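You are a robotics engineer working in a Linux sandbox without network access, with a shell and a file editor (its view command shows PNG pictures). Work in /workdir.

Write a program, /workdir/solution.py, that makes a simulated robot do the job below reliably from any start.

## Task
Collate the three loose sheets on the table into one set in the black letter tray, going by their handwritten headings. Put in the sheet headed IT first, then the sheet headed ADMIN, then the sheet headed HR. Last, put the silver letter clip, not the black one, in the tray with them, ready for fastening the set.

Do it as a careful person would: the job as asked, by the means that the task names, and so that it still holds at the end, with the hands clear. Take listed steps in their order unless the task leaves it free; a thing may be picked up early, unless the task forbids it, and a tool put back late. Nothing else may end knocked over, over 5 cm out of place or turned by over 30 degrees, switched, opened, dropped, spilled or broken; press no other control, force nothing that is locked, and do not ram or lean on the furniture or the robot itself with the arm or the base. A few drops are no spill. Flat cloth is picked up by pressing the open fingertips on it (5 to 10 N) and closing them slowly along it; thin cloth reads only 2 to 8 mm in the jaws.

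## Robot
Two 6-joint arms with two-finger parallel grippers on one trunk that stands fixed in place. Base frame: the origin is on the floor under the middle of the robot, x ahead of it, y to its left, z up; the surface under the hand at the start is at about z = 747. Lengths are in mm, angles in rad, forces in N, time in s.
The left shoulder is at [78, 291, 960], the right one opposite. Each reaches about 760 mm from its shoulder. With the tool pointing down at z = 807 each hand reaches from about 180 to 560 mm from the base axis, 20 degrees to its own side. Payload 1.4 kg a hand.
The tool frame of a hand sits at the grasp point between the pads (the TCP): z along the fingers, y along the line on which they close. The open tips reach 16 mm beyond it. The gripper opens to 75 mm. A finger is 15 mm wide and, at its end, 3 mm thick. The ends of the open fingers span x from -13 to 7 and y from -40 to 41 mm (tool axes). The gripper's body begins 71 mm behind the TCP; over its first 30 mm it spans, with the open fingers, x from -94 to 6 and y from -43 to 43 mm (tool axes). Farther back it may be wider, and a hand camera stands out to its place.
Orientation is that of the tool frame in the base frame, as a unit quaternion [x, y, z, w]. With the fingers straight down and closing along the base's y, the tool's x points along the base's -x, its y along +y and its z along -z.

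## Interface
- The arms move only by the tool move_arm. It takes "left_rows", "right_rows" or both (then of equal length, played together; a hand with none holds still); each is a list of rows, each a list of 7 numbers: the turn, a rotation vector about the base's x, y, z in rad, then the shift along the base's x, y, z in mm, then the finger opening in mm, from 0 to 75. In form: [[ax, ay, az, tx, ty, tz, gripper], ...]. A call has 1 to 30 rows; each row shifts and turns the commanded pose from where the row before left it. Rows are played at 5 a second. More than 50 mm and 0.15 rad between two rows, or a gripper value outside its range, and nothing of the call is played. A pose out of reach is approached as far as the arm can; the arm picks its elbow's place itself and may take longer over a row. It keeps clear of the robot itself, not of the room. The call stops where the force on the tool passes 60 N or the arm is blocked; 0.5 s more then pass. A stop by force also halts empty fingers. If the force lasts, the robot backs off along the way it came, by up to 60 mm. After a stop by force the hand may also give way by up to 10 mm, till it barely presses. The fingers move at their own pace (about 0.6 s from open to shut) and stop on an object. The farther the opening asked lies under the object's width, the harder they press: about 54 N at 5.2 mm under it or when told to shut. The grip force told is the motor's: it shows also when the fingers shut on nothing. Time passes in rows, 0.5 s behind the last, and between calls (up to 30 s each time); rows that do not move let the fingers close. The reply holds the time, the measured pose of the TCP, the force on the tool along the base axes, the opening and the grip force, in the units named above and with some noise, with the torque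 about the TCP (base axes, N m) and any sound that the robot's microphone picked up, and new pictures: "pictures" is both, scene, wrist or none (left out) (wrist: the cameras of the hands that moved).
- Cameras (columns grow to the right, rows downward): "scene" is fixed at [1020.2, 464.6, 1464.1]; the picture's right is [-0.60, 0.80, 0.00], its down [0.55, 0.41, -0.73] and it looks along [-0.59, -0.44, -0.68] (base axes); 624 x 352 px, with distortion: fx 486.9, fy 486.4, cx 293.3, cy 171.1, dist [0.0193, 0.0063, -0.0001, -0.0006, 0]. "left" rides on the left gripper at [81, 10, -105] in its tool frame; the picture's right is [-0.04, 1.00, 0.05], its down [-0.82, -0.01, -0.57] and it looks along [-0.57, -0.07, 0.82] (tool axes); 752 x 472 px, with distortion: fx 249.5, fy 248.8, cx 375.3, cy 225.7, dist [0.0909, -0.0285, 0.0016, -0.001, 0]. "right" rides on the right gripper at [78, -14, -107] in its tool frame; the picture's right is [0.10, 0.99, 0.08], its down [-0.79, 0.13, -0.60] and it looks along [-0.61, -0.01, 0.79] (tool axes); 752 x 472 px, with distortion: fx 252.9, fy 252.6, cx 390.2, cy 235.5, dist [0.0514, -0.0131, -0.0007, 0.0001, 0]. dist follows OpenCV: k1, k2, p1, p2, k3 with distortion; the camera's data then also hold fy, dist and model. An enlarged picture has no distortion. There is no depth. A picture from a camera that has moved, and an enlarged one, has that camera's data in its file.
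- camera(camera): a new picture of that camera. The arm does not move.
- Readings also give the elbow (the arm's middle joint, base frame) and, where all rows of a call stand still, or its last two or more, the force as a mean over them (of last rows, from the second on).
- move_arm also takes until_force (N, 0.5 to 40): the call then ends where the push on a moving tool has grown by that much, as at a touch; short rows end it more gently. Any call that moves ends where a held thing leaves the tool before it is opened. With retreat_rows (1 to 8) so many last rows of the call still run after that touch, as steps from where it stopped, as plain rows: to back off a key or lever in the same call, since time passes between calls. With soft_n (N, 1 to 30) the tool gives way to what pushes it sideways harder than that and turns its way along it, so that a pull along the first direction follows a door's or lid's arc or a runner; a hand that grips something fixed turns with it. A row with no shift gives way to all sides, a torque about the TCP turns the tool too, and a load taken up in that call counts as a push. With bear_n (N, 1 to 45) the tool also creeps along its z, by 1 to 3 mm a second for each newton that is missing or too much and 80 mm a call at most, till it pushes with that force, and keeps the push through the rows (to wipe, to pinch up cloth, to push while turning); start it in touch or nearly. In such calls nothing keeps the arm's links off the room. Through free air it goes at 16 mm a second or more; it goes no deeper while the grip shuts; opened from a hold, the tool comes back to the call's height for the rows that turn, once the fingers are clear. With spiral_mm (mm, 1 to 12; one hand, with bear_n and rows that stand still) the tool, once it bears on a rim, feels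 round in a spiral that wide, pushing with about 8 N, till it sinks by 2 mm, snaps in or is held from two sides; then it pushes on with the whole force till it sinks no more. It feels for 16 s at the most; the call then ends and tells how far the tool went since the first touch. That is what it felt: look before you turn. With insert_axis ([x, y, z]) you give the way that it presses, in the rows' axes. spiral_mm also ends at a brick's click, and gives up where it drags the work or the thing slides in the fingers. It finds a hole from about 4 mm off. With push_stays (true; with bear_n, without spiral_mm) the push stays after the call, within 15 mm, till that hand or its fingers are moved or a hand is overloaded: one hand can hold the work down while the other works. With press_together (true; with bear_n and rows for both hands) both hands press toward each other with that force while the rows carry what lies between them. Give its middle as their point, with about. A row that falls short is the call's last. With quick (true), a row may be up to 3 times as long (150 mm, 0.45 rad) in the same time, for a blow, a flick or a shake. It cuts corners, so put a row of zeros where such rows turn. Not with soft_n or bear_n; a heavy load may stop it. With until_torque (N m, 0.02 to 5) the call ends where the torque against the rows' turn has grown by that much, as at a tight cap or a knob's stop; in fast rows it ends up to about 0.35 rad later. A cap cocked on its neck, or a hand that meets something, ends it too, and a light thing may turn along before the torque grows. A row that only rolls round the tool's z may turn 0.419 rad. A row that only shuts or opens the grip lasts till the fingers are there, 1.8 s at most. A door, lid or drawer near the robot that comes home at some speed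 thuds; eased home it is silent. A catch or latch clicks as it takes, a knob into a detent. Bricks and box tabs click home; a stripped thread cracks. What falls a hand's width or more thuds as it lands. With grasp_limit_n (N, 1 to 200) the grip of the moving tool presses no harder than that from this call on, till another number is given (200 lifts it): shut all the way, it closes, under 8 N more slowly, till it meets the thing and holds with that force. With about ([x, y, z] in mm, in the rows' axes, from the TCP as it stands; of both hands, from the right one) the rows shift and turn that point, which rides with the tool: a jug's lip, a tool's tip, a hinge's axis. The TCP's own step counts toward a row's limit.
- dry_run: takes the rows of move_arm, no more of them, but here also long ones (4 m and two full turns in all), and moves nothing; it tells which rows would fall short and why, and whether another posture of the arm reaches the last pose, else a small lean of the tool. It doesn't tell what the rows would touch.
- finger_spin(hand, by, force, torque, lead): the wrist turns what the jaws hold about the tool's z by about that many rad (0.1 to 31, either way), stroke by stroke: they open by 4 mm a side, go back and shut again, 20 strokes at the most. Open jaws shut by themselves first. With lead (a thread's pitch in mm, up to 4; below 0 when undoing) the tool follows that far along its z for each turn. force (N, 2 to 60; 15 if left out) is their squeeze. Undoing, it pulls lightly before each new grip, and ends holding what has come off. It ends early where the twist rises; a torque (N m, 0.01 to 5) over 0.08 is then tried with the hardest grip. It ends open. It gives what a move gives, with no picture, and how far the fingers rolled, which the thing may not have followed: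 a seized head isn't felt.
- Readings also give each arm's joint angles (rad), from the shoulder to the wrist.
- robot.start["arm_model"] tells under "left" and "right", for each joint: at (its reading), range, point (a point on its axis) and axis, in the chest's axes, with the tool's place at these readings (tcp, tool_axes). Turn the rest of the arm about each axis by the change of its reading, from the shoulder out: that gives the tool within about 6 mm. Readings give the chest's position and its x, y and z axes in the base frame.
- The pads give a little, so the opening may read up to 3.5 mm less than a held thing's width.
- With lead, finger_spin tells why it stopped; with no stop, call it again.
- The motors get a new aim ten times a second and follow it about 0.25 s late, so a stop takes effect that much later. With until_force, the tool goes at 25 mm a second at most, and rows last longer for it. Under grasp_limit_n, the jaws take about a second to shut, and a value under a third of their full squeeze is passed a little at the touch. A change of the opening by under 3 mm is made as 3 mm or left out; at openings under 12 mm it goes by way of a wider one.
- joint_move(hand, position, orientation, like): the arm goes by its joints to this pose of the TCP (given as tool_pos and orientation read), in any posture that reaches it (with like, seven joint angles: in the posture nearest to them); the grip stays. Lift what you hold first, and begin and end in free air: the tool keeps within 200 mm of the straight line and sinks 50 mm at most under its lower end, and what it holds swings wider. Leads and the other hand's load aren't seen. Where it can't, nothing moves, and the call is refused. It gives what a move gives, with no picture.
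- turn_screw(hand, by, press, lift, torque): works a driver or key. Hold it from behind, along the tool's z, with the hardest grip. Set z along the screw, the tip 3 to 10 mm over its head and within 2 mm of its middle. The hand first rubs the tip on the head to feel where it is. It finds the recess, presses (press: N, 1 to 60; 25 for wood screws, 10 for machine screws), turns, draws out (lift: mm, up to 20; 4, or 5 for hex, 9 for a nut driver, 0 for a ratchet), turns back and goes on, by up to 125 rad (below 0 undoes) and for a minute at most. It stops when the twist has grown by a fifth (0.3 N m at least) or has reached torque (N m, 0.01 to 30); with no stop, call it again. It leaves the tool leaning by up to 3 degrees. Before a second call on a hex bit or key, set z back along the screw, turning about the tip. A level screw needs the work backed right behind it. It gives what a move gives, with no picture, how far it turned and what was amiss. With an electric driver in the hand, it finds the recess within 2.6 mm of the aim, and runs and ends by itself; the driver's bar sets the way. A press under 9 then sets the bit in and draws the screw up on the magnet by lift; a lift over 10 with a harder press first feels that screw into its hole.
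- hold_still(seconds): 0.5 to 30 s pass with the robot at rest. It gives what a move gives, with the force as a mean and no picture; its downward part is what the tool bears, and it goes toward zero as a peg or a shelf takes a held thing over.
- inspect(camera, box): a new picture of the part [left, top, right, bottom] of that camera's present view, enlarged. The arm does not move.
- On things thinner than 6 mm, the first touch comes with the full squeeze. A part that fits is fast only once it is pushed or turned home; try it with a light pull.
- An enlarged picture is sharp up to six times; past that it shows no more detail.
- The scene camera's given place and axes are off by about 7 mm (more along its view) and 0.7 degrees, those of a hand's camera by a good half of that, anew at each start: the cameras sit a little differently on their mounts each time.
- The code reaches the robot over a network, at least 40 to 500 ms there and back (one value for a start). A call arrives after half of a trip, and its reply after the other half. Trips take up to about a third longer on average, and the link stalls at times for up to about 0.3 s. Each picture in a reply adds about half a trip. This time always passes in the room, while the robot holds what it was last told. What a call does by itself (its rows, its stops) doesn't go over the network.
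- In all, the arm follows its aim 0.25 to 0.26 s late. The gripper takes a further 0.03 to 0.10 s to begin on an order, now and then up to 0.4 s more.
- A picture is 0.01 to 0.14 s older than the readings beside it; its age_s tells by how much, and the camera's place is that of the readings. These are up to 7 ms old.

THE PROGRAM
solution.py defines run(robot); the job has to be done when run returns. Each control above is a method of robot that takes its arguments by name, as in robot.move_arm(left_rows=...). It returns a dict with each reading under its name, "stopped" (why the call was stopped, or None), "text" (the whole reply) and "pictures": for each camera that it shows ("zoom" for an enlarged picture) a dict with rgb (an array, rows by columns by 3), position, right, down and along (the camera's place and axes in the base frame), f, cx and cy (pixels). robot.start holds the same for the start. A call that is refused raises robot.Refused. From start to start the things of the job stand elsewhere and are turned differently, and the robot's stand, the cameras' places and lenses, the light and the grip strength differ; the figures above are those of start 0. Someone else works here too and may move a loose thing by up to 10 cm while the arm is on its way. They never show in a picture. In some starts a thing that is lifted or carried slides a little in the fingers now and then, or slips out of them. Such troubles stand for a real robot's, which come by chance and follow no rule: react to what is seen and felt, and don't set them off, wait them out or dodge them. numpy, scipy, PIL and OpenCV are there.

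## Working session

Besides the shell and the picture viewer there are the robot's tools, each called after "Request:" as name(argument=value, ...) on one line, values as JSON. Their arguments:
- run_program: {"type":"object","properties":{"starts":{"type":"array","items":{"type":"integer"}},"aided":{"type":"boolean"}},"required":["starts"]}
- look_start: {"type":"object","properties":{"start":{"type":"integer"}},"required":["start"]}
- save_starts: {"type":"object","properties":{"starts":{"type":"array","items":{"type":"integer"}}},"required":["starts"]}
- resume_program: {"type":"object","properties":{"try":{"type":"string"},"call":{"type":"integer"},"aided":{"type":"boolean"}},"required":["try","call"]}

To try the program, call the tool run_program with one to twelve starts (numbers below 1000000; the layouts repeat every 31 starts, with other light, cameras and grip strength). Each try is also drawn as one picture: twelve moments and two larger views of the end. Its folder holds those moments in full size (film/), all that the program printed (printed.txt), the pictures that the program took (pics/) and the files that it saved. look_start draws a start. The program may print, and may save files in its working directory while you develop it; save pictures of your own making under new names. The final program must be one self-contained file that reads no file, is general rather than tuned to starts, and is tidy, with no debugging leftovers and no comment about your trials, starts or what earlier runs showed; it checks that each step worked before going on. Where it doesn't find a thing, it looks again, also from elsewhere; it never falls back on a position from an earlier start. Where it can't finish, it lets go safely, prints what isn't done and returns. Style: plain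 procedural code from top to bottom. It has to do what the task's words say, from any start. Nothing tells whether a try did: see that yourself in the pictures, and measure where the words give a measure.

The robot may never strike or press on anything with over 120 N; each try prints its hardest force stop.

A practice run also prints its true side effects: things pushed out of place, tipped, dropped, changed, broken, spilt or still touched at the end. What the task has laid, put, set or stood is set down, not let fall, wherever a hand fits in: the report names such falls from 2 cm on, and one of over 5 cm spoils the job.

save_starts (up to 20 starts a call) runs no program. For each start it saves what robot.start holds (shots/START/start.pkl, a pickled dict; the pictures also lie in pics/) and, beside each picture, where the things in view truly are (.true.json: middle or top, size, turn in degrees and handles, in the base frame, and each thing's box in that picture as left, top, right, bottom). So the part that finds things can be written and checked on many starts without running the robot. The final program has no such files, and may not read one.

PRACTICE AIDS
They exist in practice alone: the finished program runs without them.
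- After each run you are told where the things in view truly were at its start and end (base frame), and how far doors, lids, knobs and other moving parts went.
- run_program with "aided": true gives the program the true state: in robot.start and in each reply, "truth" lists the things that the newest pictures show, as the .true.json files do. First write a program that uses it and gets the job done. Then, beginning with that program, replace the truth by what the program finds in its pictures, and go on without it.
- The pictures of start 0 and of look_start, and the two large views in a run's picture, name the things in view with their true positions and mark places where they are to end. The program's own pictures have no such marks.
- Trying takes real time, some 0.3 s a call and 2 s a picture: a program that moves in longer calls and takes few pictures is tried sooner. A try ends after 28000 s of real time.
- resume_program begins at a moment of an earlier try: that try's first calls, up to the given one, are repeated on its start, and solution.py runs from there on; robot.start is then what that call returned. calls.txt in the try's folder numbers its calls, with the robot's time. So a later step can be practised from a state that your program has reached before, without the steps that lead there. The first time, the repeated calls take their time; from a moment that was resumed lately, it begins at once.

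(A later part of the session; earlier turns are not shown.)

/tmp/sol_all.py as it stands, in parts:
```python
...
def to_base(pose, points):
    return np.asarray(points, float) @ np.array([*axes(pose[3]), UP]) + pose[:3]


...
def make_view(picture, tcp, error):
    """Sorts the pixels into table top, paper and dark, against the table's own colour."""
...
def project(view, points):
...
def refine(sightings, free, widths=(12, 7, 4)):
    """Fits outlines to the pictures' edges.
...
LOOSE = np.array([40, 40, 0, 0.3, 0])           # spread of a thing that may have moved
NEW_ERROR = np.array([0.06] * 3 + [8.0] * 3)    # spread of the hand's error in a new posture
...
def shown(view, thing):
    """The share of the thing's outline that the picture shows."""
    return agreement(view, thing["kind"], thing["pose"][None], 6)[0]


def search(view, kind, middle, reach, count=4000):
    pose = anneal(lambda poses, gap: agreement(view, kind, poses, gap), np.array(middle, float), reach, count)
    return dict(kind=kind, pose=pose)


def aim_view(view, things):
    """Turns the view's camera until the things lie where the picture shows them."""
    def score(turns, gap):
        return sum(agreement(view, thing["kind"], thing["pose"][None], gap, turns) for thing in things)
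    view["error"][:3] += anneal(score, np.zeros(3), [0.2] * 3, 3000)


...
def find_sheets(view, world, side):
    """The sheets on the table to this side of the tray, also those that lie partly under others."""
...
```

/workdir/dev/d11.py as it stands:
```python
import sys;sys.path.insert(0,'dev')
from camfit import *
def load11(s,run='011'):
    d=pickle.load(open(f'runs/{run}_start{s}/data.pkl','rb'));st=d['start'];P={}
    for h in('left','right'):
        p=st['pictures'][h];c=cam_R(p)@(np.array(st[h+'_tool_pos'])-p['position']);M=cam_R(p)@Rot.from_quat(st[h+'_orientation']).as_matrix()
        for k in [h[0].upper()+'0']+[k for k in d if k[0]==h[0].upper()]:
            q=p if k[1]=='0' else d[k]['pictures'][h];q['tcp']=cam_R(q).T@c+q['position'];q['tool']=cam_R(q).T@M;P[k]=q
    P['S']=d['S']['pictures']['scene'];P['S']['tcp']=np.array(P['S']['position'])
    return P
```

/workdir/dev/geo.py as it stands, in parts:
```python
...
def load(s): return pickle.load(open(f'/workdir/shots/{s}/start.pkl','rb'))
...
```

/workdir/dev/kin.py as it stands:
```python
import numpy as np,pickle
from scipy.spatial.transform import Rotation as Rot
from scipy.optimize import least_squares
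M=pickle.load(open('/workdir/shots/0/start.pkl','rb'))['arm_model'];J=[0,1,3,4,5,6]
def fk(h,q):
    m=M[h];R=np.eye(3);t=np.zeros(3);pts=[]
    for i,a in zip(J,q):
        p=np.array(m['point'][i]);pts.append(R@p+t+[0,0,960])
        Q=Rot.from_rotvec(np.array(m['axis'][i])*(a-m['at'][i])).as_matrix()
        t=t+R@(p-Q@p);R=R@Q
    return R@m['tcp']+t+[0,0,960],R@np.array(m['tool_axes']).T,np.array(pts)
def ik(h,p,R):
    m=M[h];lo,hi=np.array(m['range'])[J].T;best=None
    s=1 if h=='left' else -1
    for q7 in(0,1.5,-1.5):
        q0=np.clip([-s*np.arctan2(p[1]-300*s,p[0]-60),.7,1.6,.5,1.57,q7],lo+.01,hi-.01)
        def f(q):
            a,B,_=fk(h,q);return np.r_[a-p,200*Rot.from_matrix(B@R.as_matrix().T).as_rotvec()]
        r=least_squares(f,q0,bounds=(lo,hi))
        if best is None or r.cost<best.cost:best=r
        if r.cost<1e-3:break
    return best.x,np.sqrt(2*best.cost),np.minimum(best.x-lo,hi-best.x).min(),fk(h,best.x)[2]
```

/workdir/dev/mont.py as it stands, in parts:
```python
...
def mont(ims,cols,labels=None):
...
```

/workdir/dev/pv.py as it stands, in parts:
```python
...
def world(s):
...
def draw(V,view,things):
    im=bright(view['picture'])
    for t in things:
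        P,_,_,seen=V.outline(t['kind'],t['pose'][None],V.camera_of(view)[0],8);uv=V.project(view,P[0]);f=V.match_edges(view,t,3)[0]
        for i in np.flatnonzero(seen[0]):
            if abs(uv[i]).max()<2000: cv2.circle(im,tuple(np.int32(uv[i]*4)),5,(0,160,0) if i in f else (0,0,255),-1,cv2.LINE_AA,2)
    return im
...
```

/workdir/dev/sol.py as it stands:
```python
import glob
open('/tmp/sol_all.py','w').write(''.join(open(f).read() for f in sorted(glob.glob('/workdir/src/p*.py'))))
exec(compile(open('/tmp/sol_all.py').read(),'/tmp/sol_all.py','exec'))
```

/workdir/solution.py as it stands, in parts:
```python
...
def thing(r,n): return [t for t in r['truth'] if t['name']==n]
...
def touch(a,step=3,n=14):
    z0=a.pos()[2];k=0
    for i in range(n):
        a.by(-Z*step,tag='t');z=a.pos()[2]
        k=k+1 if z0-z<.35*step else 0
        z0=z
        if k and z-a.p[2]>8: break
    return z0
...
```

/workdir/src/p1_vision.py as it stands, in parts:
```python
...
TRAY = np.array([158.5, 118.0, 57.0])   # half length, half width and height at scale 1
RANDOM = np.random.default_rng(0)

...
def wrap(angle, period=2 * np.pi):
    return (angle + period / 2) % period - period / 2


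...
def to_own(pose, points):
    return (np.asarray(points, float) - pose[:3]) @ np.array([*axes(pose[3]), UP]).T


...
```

View /workdir/v/a.png

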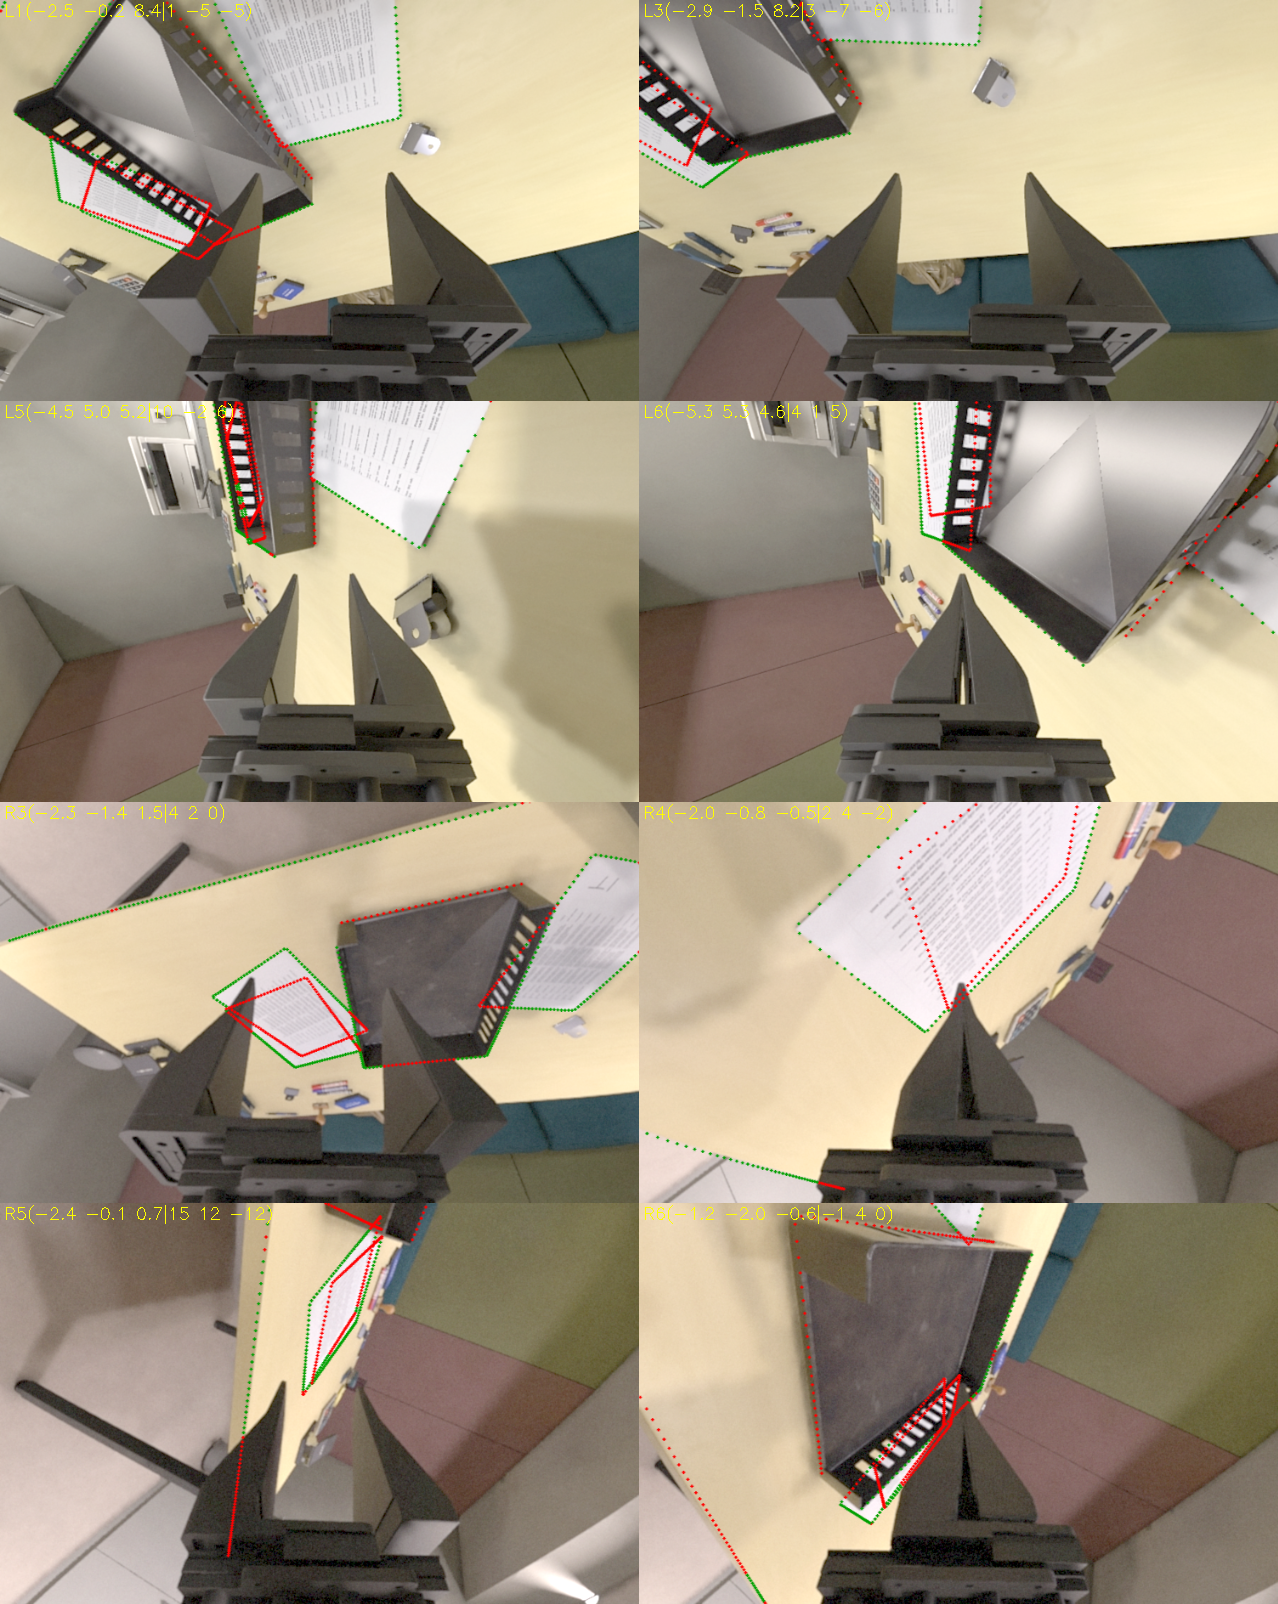

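```bash
cd /workdir && cat > /tmp/b.py <<'E'
import sys;sys.path.insert(0,'dev')
from pv import *
import kin
from scipy.spatial.transform import Rotation as R
import sol as V
np.set_printoptions(precision=2)
print(np.array(kin.M['left']['range'])[kin.J].T)
at=lambda y,t=0,r=0:R.from_euler('ZYZ',[y,np.pi-t,r])
def c(h,p,a,tag=''):
    q,e,m,_=kin.ik(h,np.array(p,float),at(*a));print(tag,h,np.round(p),np.round(a,2),q,round(e,1),round(m,2))
c('left',[390,350,1030],(-1.57,0));c('left',[390,350,1000],(-1.57,0));c('left',[390,330,1010],(-.6,.2,1.));c('left',[330,380,1020],(.3,.2));c('left',[420,420,1000],(-.6,.25))
c('right',[400,-290,1020],(.9,.45));c('right',[450,-170,1030],(.6,.4));c('right',[560,-220,1000],(.5,.5));c('right',[360,-100,1030],(.3,.3))
for s in(0,10,21,24,16):
    tray=world(s)[0]['pose']
    c('left',V.to_base(tray,[80,400,250]),(tray[3]-1.77,.4),s)
    c('right',V.to_base(tray,[-300,-300,250]),(tray[3]+.78,.45),s)
    c('right',V.to_base(tray,[-330,-240,240]),(tray[3]+.5,.45),s)
E
python /tmp/b.py
```

```text
[[-2.58 -1.54  0.03 -1.54  0.03 -2.06]
 [ 3.02  2.06  3.05  1.54  3.11  2.06]]
 left [ 390  350 1030] [-1.57  0.  ] [-0.02  0.24  1.36  1.54  1.57 -1.59] 1.4 0.0
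 left [ 390  350 1000] [-1.57  0.  ] [-0.02  0.23  1.49  1.42  1.57 -1.59] 0.0 0.11
 left [ 390  330 1010] [-0.6  0.2  1. ] [-0.02  0.07  1.63  1.28  1.46 -1.61] 0.0 0.26
 left [ 330  380 1020] [0.3 0.2] [-0.29  0.03  1.62  1.29  1.57  0.01] 0.0 0.24
 left [ 420  420 1000] [-0.6   0.25] [-0.32  0.39  1.26  1.34  1.37 -0.9 ] 0.0 0.2
 right [ 400 -290 1020] [0.9  0.45] [-0.05  0.12  1.54  1.21  1.21 -0.9 ] 0.0 0.33
 right [ 450 -170 1030] [0.6 0.4] [ 0.3   0.37  1.19  1.2   1.46 -0.27] 0.0 0.34
 right [ 560 -220 1000] [0.5 0.5] [ 0.13  0.71  0.8   1.16  1.4  -0.33] 0.0 0.38
 right [ 360 -100 1030] [0.3 0.3] [0.59 0.26 1.32 1.27 1.66 0.28] 0.0 0.26
0 left [301. 437. 997.] [-1.05  0.4 ] [-0.61  0.04  1.71  1.44  1.17 -1.67] 0.0 0.1
0 right [ 473. -340.  997.] [1.5  0.45] [-0.17  0.56  1.04  1.54  1.12 -1.66] 10.2 0.0
0 right [ 411. -315.  987.] [1.22 0.45] [-0.13  0.24  1.52  1.28  1.13 -1.32] 0.0 0.26
10 left [ 348.  372. 1002.] [-1.11  0.4 ] [-0.33  0.06  1.66  1.36  1.17 -1.42] 0.0 0.17
10 right [ 479. -413. 1002.] [1.44 0.45] [-0.33  0.6   0.99  1.54  1.13 -1.75] 24.4 0.0
10 right [ 419. -384.  992.] [1.16 0.45] [-0.32  0.35  1.36  1.39  1.12 -1.47] 0.0 0.14
21 left [ 233.  487. 1007.] [-0.91  0.4 ] [-0.92 -0.02  1.73  1.54  1.19 -1.85] 1.5 0.0
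21 right [ 512. -259. 1007.] [1.64 0.45] [ 0.02  0.66  0.86  1.54  1.12 -1.58] 22.2 0.0
21 right [ 447. -243.  997.] [1.36 0.45] [ 0.07  0.39  1.28  1.34  1.14 -1.26] 0.0 0.2
24 left [ 228.  425. 1004.] [-0.98  0.4 ] [-0.76 -0.2   1.9   1.52  1.18 -1.76] 0.0 0.02
24 right [ 454. -338. 1004.] [1.57 0.45] [-0.17  0.48  1.15  1.54  1.13 -1.73] 13.0 0.0
24 right [ 390. -317.  994.] [1.29 0.45] [-0.15  0.18  1.56  1.33  1.13 -1.42] 0.0 0.2
16 left [ 225.  450. 1000.] [-0.86  0.4 ] [-0.85 -0.16  1.88  1.48  1.17 -1.72] 0.0 0.05
16 right [ 543. -280. 1000.] [1.69 0.45] [-0.02  0.75  0.75  1.54  1.13 -1.66] 35.2 0.0
16 right [ 477. -267.  990.] [1.41 0.45] [ 0.    0.55  1.07  1.44  1.13 -1.39] 0.0 0.09
```

```bash
cd /workdir && cat > src/p3_arm.py <<'E'


# ---------------------------------------------------------------- the hands
# A hand is a dict with its newest readings and its error. The error changes with the arm's
# posture, so it is kept by the posture's name. All aims are true poses, not readings.

SHOULDER = {"left": np.array([60.0, 300.0]), "right": np.array([60.0, -300.0])}     # the first joints' axes


class Setback(Exception):
    """A step has not worked."""


def read(hand, reply):
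    side = hand["side"]
    hand.update(tcp=np.array(reply[side + "_tool_pos"]), turn=Rotation.from_quat(reply[side + "_orientation"]),
                width=reply[side + "_width"])


def new_hand(robot, side):
    hand = dict(robot=robot, side=side, opening=robot.start[side + "_width"], error=np.zeros(6), errors={})
    read(hand, robot.start)
    return hand


def take_posture(hand, name):
    hand["error"] = hand["errors"].setdefault(name, hand["error"].copy())


def attitude(yaw, tilt=0.0, roll=0.0):
    """The tool rolled about its fingers, which point down and by tilt toward yaw."""
    return Rotation.from_euler("ZYZ", [yaw, np.pi - tilt, roll])


def place_of(hand):
    return hand["tcp"] + hand["error"][3:]


def attitude_of(hand):
    return Rotation.from_rotvec(hand["error"][:3]) * hand["turn"]


def tip_at(point, turn, opening=0):
    """The aim that puts the lower fingertip of a leaning tool at this point."""
    return point + turn.apply([0, np.sign(turn.as_matrix()[2, 1]) * (opening / 2 + 3), -16]), turn


def rows_for(shift, turn, pace):
    count = int(max(1, np.ceil(np.linalg.norm(shift) / pace), np.ceil(np.linalg.norm(turn) / 0.12)))
    return [np.r_[turn, shift] / count] * count


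def play(hand, rows, opening=None):
    if opening is not None:
        hand["opening"] = opening
    rows = [[*map(float, row), float(np.clip(hand["opening"], 0, 75))] for row in rows]
    for first in range(0, len(rows), 30):
        reply = hand["robot"].move_arm(**{hand["side"] + "_rows": rows[first:first + 30]})
        read(hand, reply)
        if reply["stopped"]:
            raise Setback(f"the {hand['side']} arm was stopped: {reply['stopped']}")


def move(hand, *aims, opening=None, pace=35):
    """Goes through these aims (place, attitude) by pace millimetres a row."""
    aims = [(place_of(hand), attitude_of(hand)), *aims]
    play(hand, [row for (here, turned), (there, turn) in zip(aims, aims[1:])
                for row in rows_for(there - here, (turn * turned.inv()).as_rotvec(), pace)], opening)


def settle(hand, aim, pace=15, within=2.5):
    """Goes to an aim and makes up for what the joints' friction leaves of the way."""
    move(hand, aim, pace=pace)
    for _ in range(6):
        rest = aim[0] - place_of(hand)
        if np.linalg.norm(rest) < within:
            break
        nudge(hand, 0.7 * rest)
    if np.linalg.norm(aim[0] - place_of(hand)) > 15:
        raise Setback(f"the {hand['side']} hand does not get to where it is needed")


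def nudge(hand, shift, pace=10, yaw=0.0, opening=None):
    play(hand, rows_for(shift, yaw * UP, pace), opening)


def grip(hand, opening):
    play(hand, [np.zeros(6)] * 3, opening)


def touch_down(hand, press, depth=45):
    """Goes down in steps until the tool stops following, and leaves the aim press millimetres under the touch."""
    lag = 0.0
    for _ in range(int(depth / 3)):
        before = hand["tcp"][2]
        nudge(hand, -3 * UP)
        sunk = before - hand["tcp"][2]
        lag = lag + 3 - sunk if sunk < 1.5 else 0.0
        if lag > 7:
            nudge(hand, (lag - press) * UP)
            return
    raise Setback("the hand has not met the surface under it")


def rise(hand, height):
    """Goes straight up to at least this height."""
    if place_of(hand)[2] < height - 10:
        nudge(hand, (height - place_of(hand)[2]) * UP, pace=25)


def in_reach(hand, *aims):
    aims = [(place_of(hand), attitude_of(hand)), *aims]
    rows = [[*map(float, np.r_[(turn * turned.inv()).as_rotvec(), there - here]), float(hand["opening"])]
            for (here, turned), (there, turn) in zip(aims, aims[1:])]
    return "every row is in reach" in hand["robot"].dry_run(**{hand["side"] + "_rows": rows})["text"]


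def look(hand):
    picture = hand["robot"].camera(camera=hand["side"])["pictures"][hand["side"]]
    return make_view(picture, hand["tcp"], hand["error"])


def look_closely(hand, view, corners):
    """An enlarged view of what lies between these corners, or None if it is out of sight."""
    pixels, size = project(view, corners), view["light"].shape[::-1]
    low, high = np.clip(pixels.min(0) - 4, 0, size), np.clip(pixels.max(0) + 4, 0, size)
    if min(high - low) < 20:
        return None
    reply = hand["robot"].inspect(camera=hand["side"], box=[int(value) for value in (*low, *high)])
    return dict(picture=reply["pictures"]["zoom"], tcp=view["tcp"], error=view["error"])
E
cat > src/p4_job.py <<'E'


# ---------------------------------------------------------------- looking round
# The world is a dict with the tray, the table's front edge, and the sheets on either side of the tray.

LOOKOUTS = {    # x, y, z, yaw and tilt of the tool
    "left": [(390, 350, 1000, -1.5, 0.0), (330, 380, 1020, 0.3, 0.2), (430, 420, 1000, -0.7, 0.25)],
    "right": [(450, -190, 1030, 0.6, 0.4), (540, -260, 1000, 0.7, 0.5), (380, -290, 1020, 0.8, 0.45)],
}


def landmarks(world):
    return [world["tray"], world["table"], *world["sheets"]["left"], *world["sheets"]["right"]]


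def go_to_lookout(hand, number):
    *place, yaw, tilt = LOOKOUTS[hand["side"]][number % 3]
    rise(hand, 930)
    take_posture(hand, "lookout")
    move(hand, (np.array(place, float), attitude(yaw, tilt)), opening=0)


def sight(hand, world, *loose):
    """Takes a picture, and fits to it the hand's error and the poses of these things."""
    view = look(hand)
    aim_view(view, landmarks(world))
    free = [(view["error"], hand["error"], NEW_ERROR)] + [(thing["pose"], thing["pose"].copy(), LOOSE) for thing in loose]
    refine([(view, landmarks(world))], free, (16, 10, 6, 4))
    if any(shown(view, thing) < 0.15 for thing in loose):
        raise Setback("a thing is no longer where it was seen")
    hand["error"][:] = view["error"]
    return view


def survey(hands):
    """Finds the tray, the table's edge and its height, and both hands' errors."""
    for number in range(3):
        for hand in hands.values():
            go_to_lookout(hand, number)
        views = {side: look(hand) for side, hand in hands.items()}
        world = lay_out(views)
        if world:
            for side, hand in hands.items():
                hand["error"][:] = views[side]["error"]
            return world
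    raise Setback("the letter tray is not to be seen")


def lay_out(views):
    return None


def run(robot):
    import pickle
    hands = {side: new_hand(robot, side) for side in ("left", "right")}
    out = {}
    for number in range(3):
        for hand in hands.values():
            go_to_lookout(hand, number)
        for side, hand in hands.items():
            v = look(hand)
            out[side, number] = v["picture"], v["tcp"]
    pickle.dump(out, open("data.pkl", "wb"))
E
cat > build.sh <<'E'
#!/bin/sh
cd /workdir; cat src/p*.py > solution.py
[ "$1" = final ] || cat dev/trace.py >> solution.py
python -m pyflakes solution.py 2>/dev/null; python -c "import ast;ast.parse(open('solution.py').read())"
E
chmod +x build.sh; ./build.sh final
```

```text
(no output)
```

Request:
run_program(starts=[32,33,41,47,52,55,75,81])

```text
start 32: the program ran to its end; ended at 15 s after 12 calls; force stops 0; side effects: none; picture: runs/012_start32/film.png
truly, at the start (base frame, mm): document middle [289.0, 252.0, 749.0], its own corners [[111.0, 290.0, 750.0], [193.0, 97.0, 751.0], [467.0, 214.0, 749.0], [384.0, 406.0, 755.0]], 100% lying open; tray top [482.0, 61.0, 752.0], turned -51.0 degrees; document middle [667.0, -137.0, 749.0], its own corners [[504.0, -216.0, 750.0], [688.0, -317.0, 749.0], [831.0, -57.0, 749.0], [647.0, 44.0, 753.0]], 100% lying open; document middle [728.0, -100.0, 749.0], its own corners [[555.0, -155.0, 749.0], [723.0, -282.0, 750.0], [901.0, -44.0, 752.0], [734.0, 82.0, 752.0]], 100% lying open; letter clip middle [460.0, 391.0, 756.0], turned -91.0 degrees; letter tray middle [482.0, 61.0, 780.0], turned -51.0 degrees; silver clip jaw middle [453.0, 391.0, 761.0], turned to -0.0 degrees (shut 0.0, open 30.0)
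truly, at the end (base frame, mm): document middle [289.0, 252.0, 749.0], its own corners [[111.0, 290.0, 750.0], [193.0, 97.0, 751.0], [467.0, 214.0, 749.0], [384.0, 406.0, 755.0]], 100% lying open; tray top [482.0, 61.0, 752.0], turned -51.0 degrees; document middle [667.0, -137.0, 749.0], its own corners [[504.0, -216.0, 750.0], [688.0, -317.0, 749.0], [831.0, -57.0, 749.0], [647.0, 44.0, 753.0]], 100% lying open; document middle [728.0, -100.0, 749.0], its own corners [[555.0, -155.0, 749.0], [723.0, -282.0, 750.0], [901.0, -44.0, 752.0], [734.0, 82.0, 752.0]], 100% lying open; letter clip middle [460.0, 391.0, 756.0], turned -91.0 degrees; silver clip jaw middle [453.0, 391.0, 761.0], turned to -0.0 degrees (shut 0.0, open 30.0); letter tray middle [482.0, 61.0, 780.0], turned -51.0 degrees
truly, parts that move: silver clip jaw turns from 0 (shut) to 30 (open) degrees: -0 at the start, -0 to -0 on the way, -0 at the end

start 33: the program ran to its end; ended at 20 s after 12 calls; force stops 0; side effects: none; picture: runs/012_start33/film.png
truly, at the start (base frame, mm): document middle [303.0, 246.0, 756.0], its own corners [[125.0, 282.0, 757.0], [209.0, 90.0, 758.0], [481.0, 209.0, 761.0], [396.0, 401.0, 762.0]], 100% lying open; tray top [496.0, 59.0, 760.0], turned -50.0 degrees; document middle [688.0, -131.0, 757.0], its own corners [[527.0, -216.0, 757.0], [715.0, -311.0, 756.0], [849.0, -46.0, 756.0], [662.0, 49.0, 761.0]], 100% lying open; document middle [746.0, -97.0, 756.0], its own corners [[574.0, -156.0, 756.0], [744.0, -279.0, 757.0], [918.0, -38.0, 759.0], [748.0, 85.0, 759.0]], 100% lying open; letter clip middle [428.0, 446.0, 763.0], turned -2.0 degrees; silver clip jaw middle [428.0, 439.0, 768.0], turned to -0.0 degrees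 (shut 0.0, open 30.0); letter tray middle [496.0, 59.0, 791.0], turned -50.0 degrees
truly, at the end (base frame, mm): document middle [303.0, 246.0, 756.0], its own corners [[125.0, 282.0, 757.0], [209.0, 90.0, 758.0], [481.0, 209.0, 761.0], [396.0, 401.0, 762.0]], 100% lying open; tray top [496.0, 59.0, 760.0], turned -50.0 degrees; document middle [688.0, -131.0, 757.0], its own corners [[527.0, -216.0, 757.0], [715.0, -311.0, 756.0], [849.0, -46.0, 756.0], [662.0, 49.0, 761.0]], 100% lying open; document middle [746.0, -97.0, 756.0], its own corners [[574.0, -156.0, 756.0], [744.0, -279.0, 757.0], [918.0, -38.0, 759.0], [748.0, 85.0, 759.0]], 100% lying open; letter clip middle [428.0, 446.0, 763.0], turned -2.0 degrees; silver clip jaw middle [428.0, 439.0, 768.0], turned to -0.0 degrees (shut 0.0, open 30.0); letter tray middle [496.0, 59.0, 791.0], turned -50.0 degrees
truly, parts that move: silver clip jaw turns from 0 (shut) to 30 (open) degrees: -0 at the start, -0 to -0 on the way, -0 at the end

start 41: the program ran to its end; ended at 15 s after 12 calls; force stops 0; side effects: none; picture: runs/012_start41/film.png
truly, at the start (base frame, mm): document middle [340.0, 202.0, 753.0], its own corners [[163.0, 243.0, 754.0], [243.0, 49.0, 755.0], [518.0, 161.0, 752.0], [438.0, 355.0, 758.0]], 100% lying open; tray top [531.0, 8.0, 756.0], turned -52.0 degrees; document middle [713.0, -189.0, 753.0], its own corners [[549.0, -267.0, 754.0], [732.0, -369.0, 752.0], [877.0, -111.0, 753.0], [694.0, -8.0, 757.0]], 100% lying open; document middle [774.0, -156.0, 753.0], its own corners [[600.0, -209.0, 752.0], [766.0, -338.0, 754.0], [948.0, -104.0, 755.0], [783.0, 25.0, 756.0]], 100% lying open; letter clip middle [537.0, 319.0, 760.0], turned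 -75.0 degrees; letter tray middle [531.0, 8.0, 785.0], turned -52.0 degrees; silver clip jaw middle [530.0, 317.0, 765.0], turned to -0.0 degrees (shut 0.0, open 30.0)
truly, at the end (base frame, mm): document middle [340.0, 202.0, 753.0], its own corners [[163.0, 243.0, 754.0], [243.0, 49.0, 755.0], [518.0, 161.0, 752.0], [438.0, 355.0, 758.0]], 100% lying open; tray top [531.0, 8.0, 756.0], turned -52.0 degrees; document middle [713.0, -189.0, 753.0], its own corners [[549.0, -267.0, 754.0], [732.0, -369.0, 752.0], [877.0, -111.0, 753.0], [694.0, -8.0, 757.0]], 100% lying open; document middle [774.0, -156.0, 753.0], its own corners [[600.0, -209.0, 752.0], [766.0, -338.0, 754.0], [948.0, -104.0, 755.0], [783.0, 25.0, 756.0]], 100% lying open; letter clip middle [537.0, 319.0, 760.0], turned -75.0 degrees; silver clip jaw middle [530.0, 317.0, 765.0], turned to -0.0 degrees (shut 0.0, open 30.0); letter tray middle [531.0, 8.0, 785.0], turned -52.0 degrees
truly, parts that move: silver clip jaw turns from 0 (shut) to 30 (open) degrees: -0 at the start, -0 to -0 on the way, -0 at the end

start 47: the program ran to its end; ended at 16 s after 12 calls; force stops 0; side effects: none; picture: runs/012_start47/film.png
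truly, at the start (base frame, mm): document middle [261.0, 286.0, 751.0], its own corners [[79.0, 284.0, 752.0], [201.0, 114.0, 753.0], [442.0, 287.0, 750.0], [320.0, 457.0, 756.0]], 100% lying open; tray top [491.0, 141.0, 754.0], turned -38.0 degrees; document middle [715.0, -11.0, 751.0], its own corners [[572.0, -124.0, 752.0], [773.0, -183.0, 750.0], [858.0, 102.0, 751.0], [656.0, 161.0, 754.0]], 100% lying open; document middle [766.0, 38.0, 751.0], its own corners [[609.0, -54.0, 750.0], [800.0, -140.0, 752.0], [923.0, 130.0, 753.0], [732.0, 217.0, 754.0]], 100% lying open; letter clip middle [435.0, 444.0, 758.0], turned 71.0 degrees; letter tray middle [491.0, 141.0, 782.0], turned -38.0 degrees; silver clip jaw middle [442.0, 442.0, 763.0], turned to -0.0 degrees (shut 0.0, open 30.0)
truly, at the end (base frame, mm): document middle [261.0, 286.0, 751.0], its own corners [[79.0, 284.0, 752.0], [201.0, 114.0, 753.0], [442.0, 287.0, 750.0], [320.0, 457.0, 756.0]], 100% lying open; tray top [491.0, 141.0, 754.0], turned -38.0 degrees; document middle [715.0, -11.0, 751.0], its own corners [[572.0, -124.0, 752.0], [773.0, -183.0, 750.0], [858.0, 102.0, 751.0], [656.0, 161.0, 754.0]], 100% lying open; document middle [766.0, 38.0, 751.0], its own corners [[609.0, -54.0, 750.0], [800.0, -140.0, 752.0], [923.0, 130.0, 753.0], [732.0, 217.0, 754.0]], 100% lying open; letter clip middle [435.0, 444.0, 758.0], turned 71.0 degrees; silver clip jaw middle [442.0, 442.0, 763.0], turned to -0.0 degrees (shut 0.0, open 30.0); letter tray middle [491.0, 141.0, 782.0], turned -38.0 degrees
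truly, parts that move: silver clip jaw turns from 0 (shut) to 30 (open) degrees: -0 at the start, -0 to -0 on the way, -0 at the end

start 52: the program ran to its end; ended at 16 s after 13 calls; force stops 0; side effects: none; picture: runs/012_start52/film.png
truly, at the start (base frame, mm): document middle [258.0, 316.0, 758.0], its own corners [[76.0, 323.0, 759.0], [191.0, 147.0, 760.0], [440.0, 310.0, 762.0], [325.0, 485.0, 763.0]], 100% lying open; tray top [482.0, 164.0, 761.0], turned -41.0 degrees; document middle [699.0, 9.0, 758.0], its own corners [[551.0, -97.0, 759.0], [749.0, -166.0, 757.0], [847.0, 115.0, 758.0], [650.0, 181.0, 774.0]], 100% lying open; document middle [753.0, 50.0, 758.0], its own corners [[593.0, -36.0, 758.0], [781.0, -130.0, 759.0], [913.0, 136.0, 761.0], [726.0, 229.0, 761.0]], 100% lying open; letter clip middle [367.0, 502.0, 765.0], turned 56.0 degrees; silver clip jaw middle [373.0, 498.0, 770.0], turned to -0.0 degrees (shut 0.0, open 30.0); letter tray middle [482.0, 164.0, 791.0], turned -41.0 degrees
truly, at the end (base frame, mm): document middle [258.0, 316.0, 758.0], its own corners [[76.0, 323.0, 759.0], [191.0, 147.0, 760.0], [440.0, 310.0, 762.0], [325.0, 485.0, 763.0]], 100% lying open; tray top [482.0, 164.0, 761.0], turned -41.0 degrees; document middle [699.0, 9.0, 758.0], its own corners [[551.0, -97.0, 759.0], [749.0, -166.0, 757.0], [847.0, 115.0, 758.0], [650.0, 181.0, 774.0]], 100% lying open; document middle [753.0, 50.0, 758.0], its own corners [[593.0, -36.0, 758.0], [781.0, -130.0, 759.0], [913.0, 136.0, 761.0], [726.0, 229.0, 761.0]], 100% lying open; letter clip middle [367.0, 502.0, 765.0], turned 56.0 degrees; silver clip jaw middle [373.0, 498.0, 770.0], turned to -0.0 degrees (shut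 0.0, open 30.0); letter tray middle [482.0, 164.0, 791.0], turned -41.0 degrees
truly, parts that move: silver clip jaw turns from 0 (shut) to 30 (open) degrees: -0 at the start, -0 to -0 on the way, -0 at the end

start 55: the program ran to its end; ended at 16 s after 12 calls; force stops 0; side effects: none; picture: runs/012_start55/film.png
truly, at the start (base frame, mm): document middle [242.0, 255.0, 755.0], its own corners [[61.0, 275.0, 756.0], [163.0, 91.0, 756.0], [422.0, 236.0, 754.0], [320.0, 419.0, 760.0]], 100% lying open; tray top [454.0, 86.0, 758.0], turned -45.0 degrees; document middle [659.0, -83.0, 755.0], its own corners [[503.0, -177.0, 756.0], [695.0, -261.0, 754.0], [815.0, 10.0, 755.0], [623.0, 95.0, 758.0]], 100% lying open; document middle [716.0, -48.0, 754.0], its own corners [[549.0, -122.0, 754.0], [729.0, -229.0, 756.0], [882.0, 25.0, 757.0], [702.0, 133.0, 758.0]], 100% lying open; letter clip middle [541.0, 354.0, 762.0], turned 130.0 degrees; letter tray middle [454.0, 86.0, 785.0], turned -45.0 degrees; silver clip jaw middle [546.0, 358.0, 767.0], turned to -0.0 degrees (shut 0.0, open 30.0)
truly, at the end (base frame, mm): document middle [242.0, 255.0, 755.0], its own corners [[61.0, 275.0, 756.0], [163.0, 91.0, 756.0], [422.0, 236.0, 754.0], [320.0, 419.0, 760.0]], 100% lying open; tray top [454.0, 86.0, 758.0], turned -45.0 degrees; document middle [659.0, -83.0, 755.0], its own corners [[503.0, -177.0, 756.0], [695.0, -261.0, 754.0], [815.0, 10.0, 755.0], [623.0, 95.0, 758.0]], 100% lying open; document middle [716.0, -48.0, 754.0], its own corners [[549.0, -122.0, 754.0], [729.0, -229.0, 756.0], [882.0, 25.0, 757.0], [702.0, 133.0, 758.0]], 100% lying open; letter clip middle [541.0, 354.0, 762.0], turned 130.0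 degrees; silver clip jaw middle [546.0, 358.0, 767.0], turned to -0.0 degrees (shut 0.0, open 30.0); letter tray middle [454.0, 86.0, 785.0], turned -45.0 degrees
truly, parts that move: silver clip jaw turns from 0 (shut) to 30 (open) degrees: -0 at the start, -0 to -0 on the way, -0 at the end

start 75: the program ran to its end; ended at 17 s after 12 calls; force stops 0; side effects: none; picture: runs/012_start75/film.png
truly, at the start (base frame, mm): document middle [290.0, 302.0, 754.0], its own corners [[109.0, 319.0, 756.0], [213.0, 137.0, 756.0], [471.0, 284.0, 754.0], [367.0, 466.0, 760.0]], 100% lying open; tray top [504.0, 134.0, 758.0], turned -44.0 degrees; document middle [711.0, -40.0, 755.0], its own corners [[557.0, -137.0, 755.0], [751.0, -218.0, 754.0], [866.0, 56.0, 755.0], [672.0, 137.0, 754.0]], 100% lying open; document middle [767.0, 3.0, 754.0], its own corners [[602.0, -72.0, 754.0], [783.0, -178.0, 756.0], [933.0, 79.0, 757.0], [752.0, 184.0, 758.0]], 100% lying open; letter clip middle [536.0, 541.0, 762.0], turned 164.0 degrees; letter tray middle [504.0, 134.0, 784.0], turned -44.0 degrees; silver clip jaw middle [538.0, 548.0, 767.0], turned to -0.0 degrees (shut 0.0, open 30.0)
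truly, at the end (base frame, mm): document middle [290.0, 302.0, 754.0], its own corners [[109.0, 319.0, 756.0], [213.0, 137.0, 756.0], [471.0, 284.0, 754.0], [367.0, 466.0, 760.0]], 100% lying open; tray top [504.0, 134.0, 758.0], turned -44.0 degrees; document middle [711.0, -40.0, 755.0], its own corners [[557.0, -137.0, 755.0], [751.0, -218.0, 754.0], [866.0, 56.0, 755.0], [672.0, 137.0, 754.0]], 100% lying open; document middle [767.0, 3.0, 754.0], its own corners [[602.0, -72.0, 754.0], [783.0, -178.0, 756.0], [933.0, 79.0, 757.0], [752.0, 184.0, 758.0]], 100% lying open; letter clip middle [536.0, 541.0, 762.0], turned 164.0 degrees; silver clip jaw middle [538.0, 548.0, 767.0], turned to -0.0 degrees (shut 0.0, open 30.0); letter tray middle [504.0, 134.0, 784.0], turned -44.0 degrees
truly, parts that move: silver clip jaw turns from 0 (shut) to 30 (open) degrees: -0 at the start, -0 to -0 on the way, -0 at the end

start 81: the program ran to its end; ended at 16 s after 12 calls; force stops 0; side effects: none; picture: runs/012_start81/film.png
truly, at the start (base frame, mm): document middle [328.0, 214.0, 752.0], its own corners [[150.0, 250.0, 753.0], [235.0, 58.0, 754.0], [506.0, 178.0, 756.0], [421.0, 370.0, 758.0]], 100% lying open; tray top [524.0, 28.0, 756.0], turned -50.0 degrees; document middle [710.0, -160.0, 753.0], its own corners [[546.0, -237.0, 753.0], [728.0, -341.0, 752.0], [875.0, -83.0, 752.0], [693.0, 18.0, 767.0]], 100% lying open; document middle [774.0, -128.0, 752.0], its own corners [[602.0, -187.0, 752.0], [772.0, -309.0, 754.0], [946.0, -69.0, 755.0], [775.0, 54.0, 755.0]], 100% lying open; letter clip middle [637.0, 373.0, 759.0], turned 162.0 degrees; letter tray middle [524.0, 28.0, 786.0], turned -50.0 degrees
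truly, at the end (base frame, mm): document middle [328.0, 214.0, 752.0], its own corners [[150.0, 250.0, 753.0], [235.0, 58.0, 754.0], [506.0, 178.0, 756.0], [421.0, 370.0, 758.0]], 100% lying open; tray top [524.0, 28.0, 756.0], turned -50.0 degrees; document middle [710.0, -160.0, 753.0], its own corners [[546.0, -237.0, 753.0], [728.0, -341.0, 752.0], [875.0, -83.0, 752.0], [693.0, 18.0, 767.0]], 100% lying open; document middle [774.0, -128.0, 752.0], its own corners [[602.0, -187.0, 752.0], [772.0, -309.0, 754.0], [946.0, -69.0, 755.0], [775.0, 54.0, 755.0]], 100% lying open; letter clip middle [637.0, 373.0, 759.0], turned 162.0 degrees; silver clip jaw middle [640.0, 380.0, 764.0], turned to -0.0 degrees (shut 0.0, open 30.0); letter tray middle [524.0, 28.0, 786.0], turned -50.0 degrees
truly, parts that move: silver clip jaw turns from 0 (shut) to 30 (open) degrees: -0 at the start, -0 to -0 on the way, -0 at the end
```

```bash
cd /workdir && python - <<'E'
s=open('src/p4_job.py').read()
a=s.index('def lay_out');
s=s[:a]+'''def lay_out(views):
    """The world that a view from each hand shows, or None if they do not agree on one."""
    left, right = views["left"], views["right"]
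    tray = search(left, "tray", [500, 100, TABLE_HEIGHT, 0, 1.08], [200, 250, 0, np.pi / 2, 0.14], 16000)
    aim_view(right, [tray])
    table = search(right, "table", [*to_base(tray["pose"], [-300, 0, 0]), tray["pose"][3], 1], [100, 100, 0, 0.5, 0])
    world = dict(tray=tray, table=table, sheets=dict(left=[], right=[]))
    for _ in range(2):
        for side, view in views.items():
            world["sheets"][side] = find_sheets(view, world, side)
        things = landmarks(world)
        free = [(view["error"], np.zeros(6), NEW_ERROR) for view in views.values()]
        free += [(tray["pose"], tray["pose"].copy(), LOOSE + [0, 0, 10, 0, 0.1])]
        free += [(thing["pose"], thing["pose"].copy(), LOOSE) for thing in things[1:]]
        refine([(view, things) for view in views.values()], free, (20, 12, 7, 4))
    return world if min(shown(left, tray), shown(right, tray), shown(right, table)) > 0.3 else None
'''
open('src/p4_job.py','w').write(s)
s=open('src/p1_vision.py').read()
s=s.replace('RANDOM =','TABLE_HEIGHT = 750.0                    # roughly; the survey measures it\nRANDOM =')
open('src/p1_vision.py','w').write(s)
E
cat > dev/t_survey.py <<'E'
import sys;sys.path.insert(0,'dev')
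from pv import *
import sol as V
from multiprocessing import Pool
def rel(a,b): return np.r_[V.to_own(a,b[:3])[:2],np.degrees(V.wrap(b[3]-a[3]))]
def one(a):
    s,n=a;D=pickle.load(open(f'runs/012_start{s}/data.pkl','rb'));tray,S,table,clip=world(s)
    views={h:V.make_view(*D[h,n],np.zeros(6)) for h in('left','right')};t=time.time()
    W=[];fs=V.find_sheets
    def f(v,w,sd): W.append(w);return fs(v,w,sd)
    V.find_sheets=f;w=V.lay_out(views);V.find_sheets=fs;ok=w is not None;w=W[0];T=w['tray']['pose']
    o=f"{s} {n} {ok} {time.time()-t:.0f}s tray{rel(tray['pose'],T)} z{T[2]-tray['pose'][2]:.0f} s{100*(T[4]-tray['pose'][4]):.1f} edge{rel(w['table']['pose'],T)[::2]} sh%.2f %.2f %.2f"%(V.shown(views['left'],w['tray']),V.shown(views['right'],w['tray']),V.shown(views['right'],w['table']))
    for h in views:
        for q in w['sheets'][h]:
            e=[rel(T,q['pose'])-rel(tray['pose'],k['pose']) for k in S];i=np.argmin([np.linalg.norm(x) for x in e]);o+=f' {i}{np.round(e[i]).astype(int)}{V.shown(views[h],q):.2f}'
    return o,[draw(V,v,V.landmarks(w)) for v in views.values()]
if __name__=='__main__':
    J=[(s,int(n)) for n in sys.argv[1] for s in(map(int,sys.argv[2:]) if sys.argv[2:] else (32,33,41,47,52,55,75,81))]
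    R=Pool(2).map(one,J)
    for o,_ in R:print(o)
    cv2.imwrite('v/a.png',mont([cv2.resize(i,None,fx=.6,fy=.6,interpolation=cv2.INTER_AREA) for _,I in R for i in I],4,[j for j in J for _ in'ab']))
E
export OMP_NUM_THREADS=1; python dev/t_survey.py 0
```

```text
32 0 False 10s tray[-9.4  3.8 -0.2] z15 s-3.8 edge[108.2 -20.8] sh0.42 0.51 0.00 0[ 1 -6 -1]0.89 1[ 9 17  0]0.43 2[ 20  78 -91]0.31
33 0 False 8s tray[-38.7   1.9  -8.2] z11 s-6.0 edge[209.1 -30. ] sh0.36 0.52 0.00 0[-8  0  0]0.72 2[-22  28  12]0.48
41 0 False 8s tray[ 37.2  19.5 -93.2] z59 s-30.6 edge[167.4  -7.2] sh0.66 0.61 0.06 2[ 99 310   0]0.27 2[155 270 -81]0.36 2[ 99 310   0]0.31
47 0 False 7s tray[-3.5 -1.2 -1.2] z1 s-0.7 edge[276.9   0. ] sh0.61 1.00 0.17 0[-1 -3  0]0.79 1[2 4 1]0.54 2[1 4 1]0.37
52 0 True 8s tray[4.8 2.1 0.3] z7 s-0.9 edge[284.4  -0.1] sh0.69 0.64 0.37 0[ 1 -1  0]0.68 1[0 6 0]0.45 2[-3  5  0]0.37
55 0 False 9s tray[-23.3   7.7  -7.6] z8 s-6.0 edge[291.3   1.3] sh0.32 0.61 0.00 0[-13   0   0]0.70 2[-26  25  10]0.53
75 0 False 8s tray[ 1.7  1.9 -0.6] z9 s-0.6 edge[172.6 -32.7] sh0.68 0.61 0.00 0[-1 -3  0]0.91 2[0 4 0]0.46 1[2 4 0]0.58
81 0 False 8s tray[  3.9 -10.1  -1.9] z10 s-17.3 edge[166.3 -31. ] sh0.51 0.46 0.03 0[-23  19  -1]0.86 1[-12  30   0]0.50
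```

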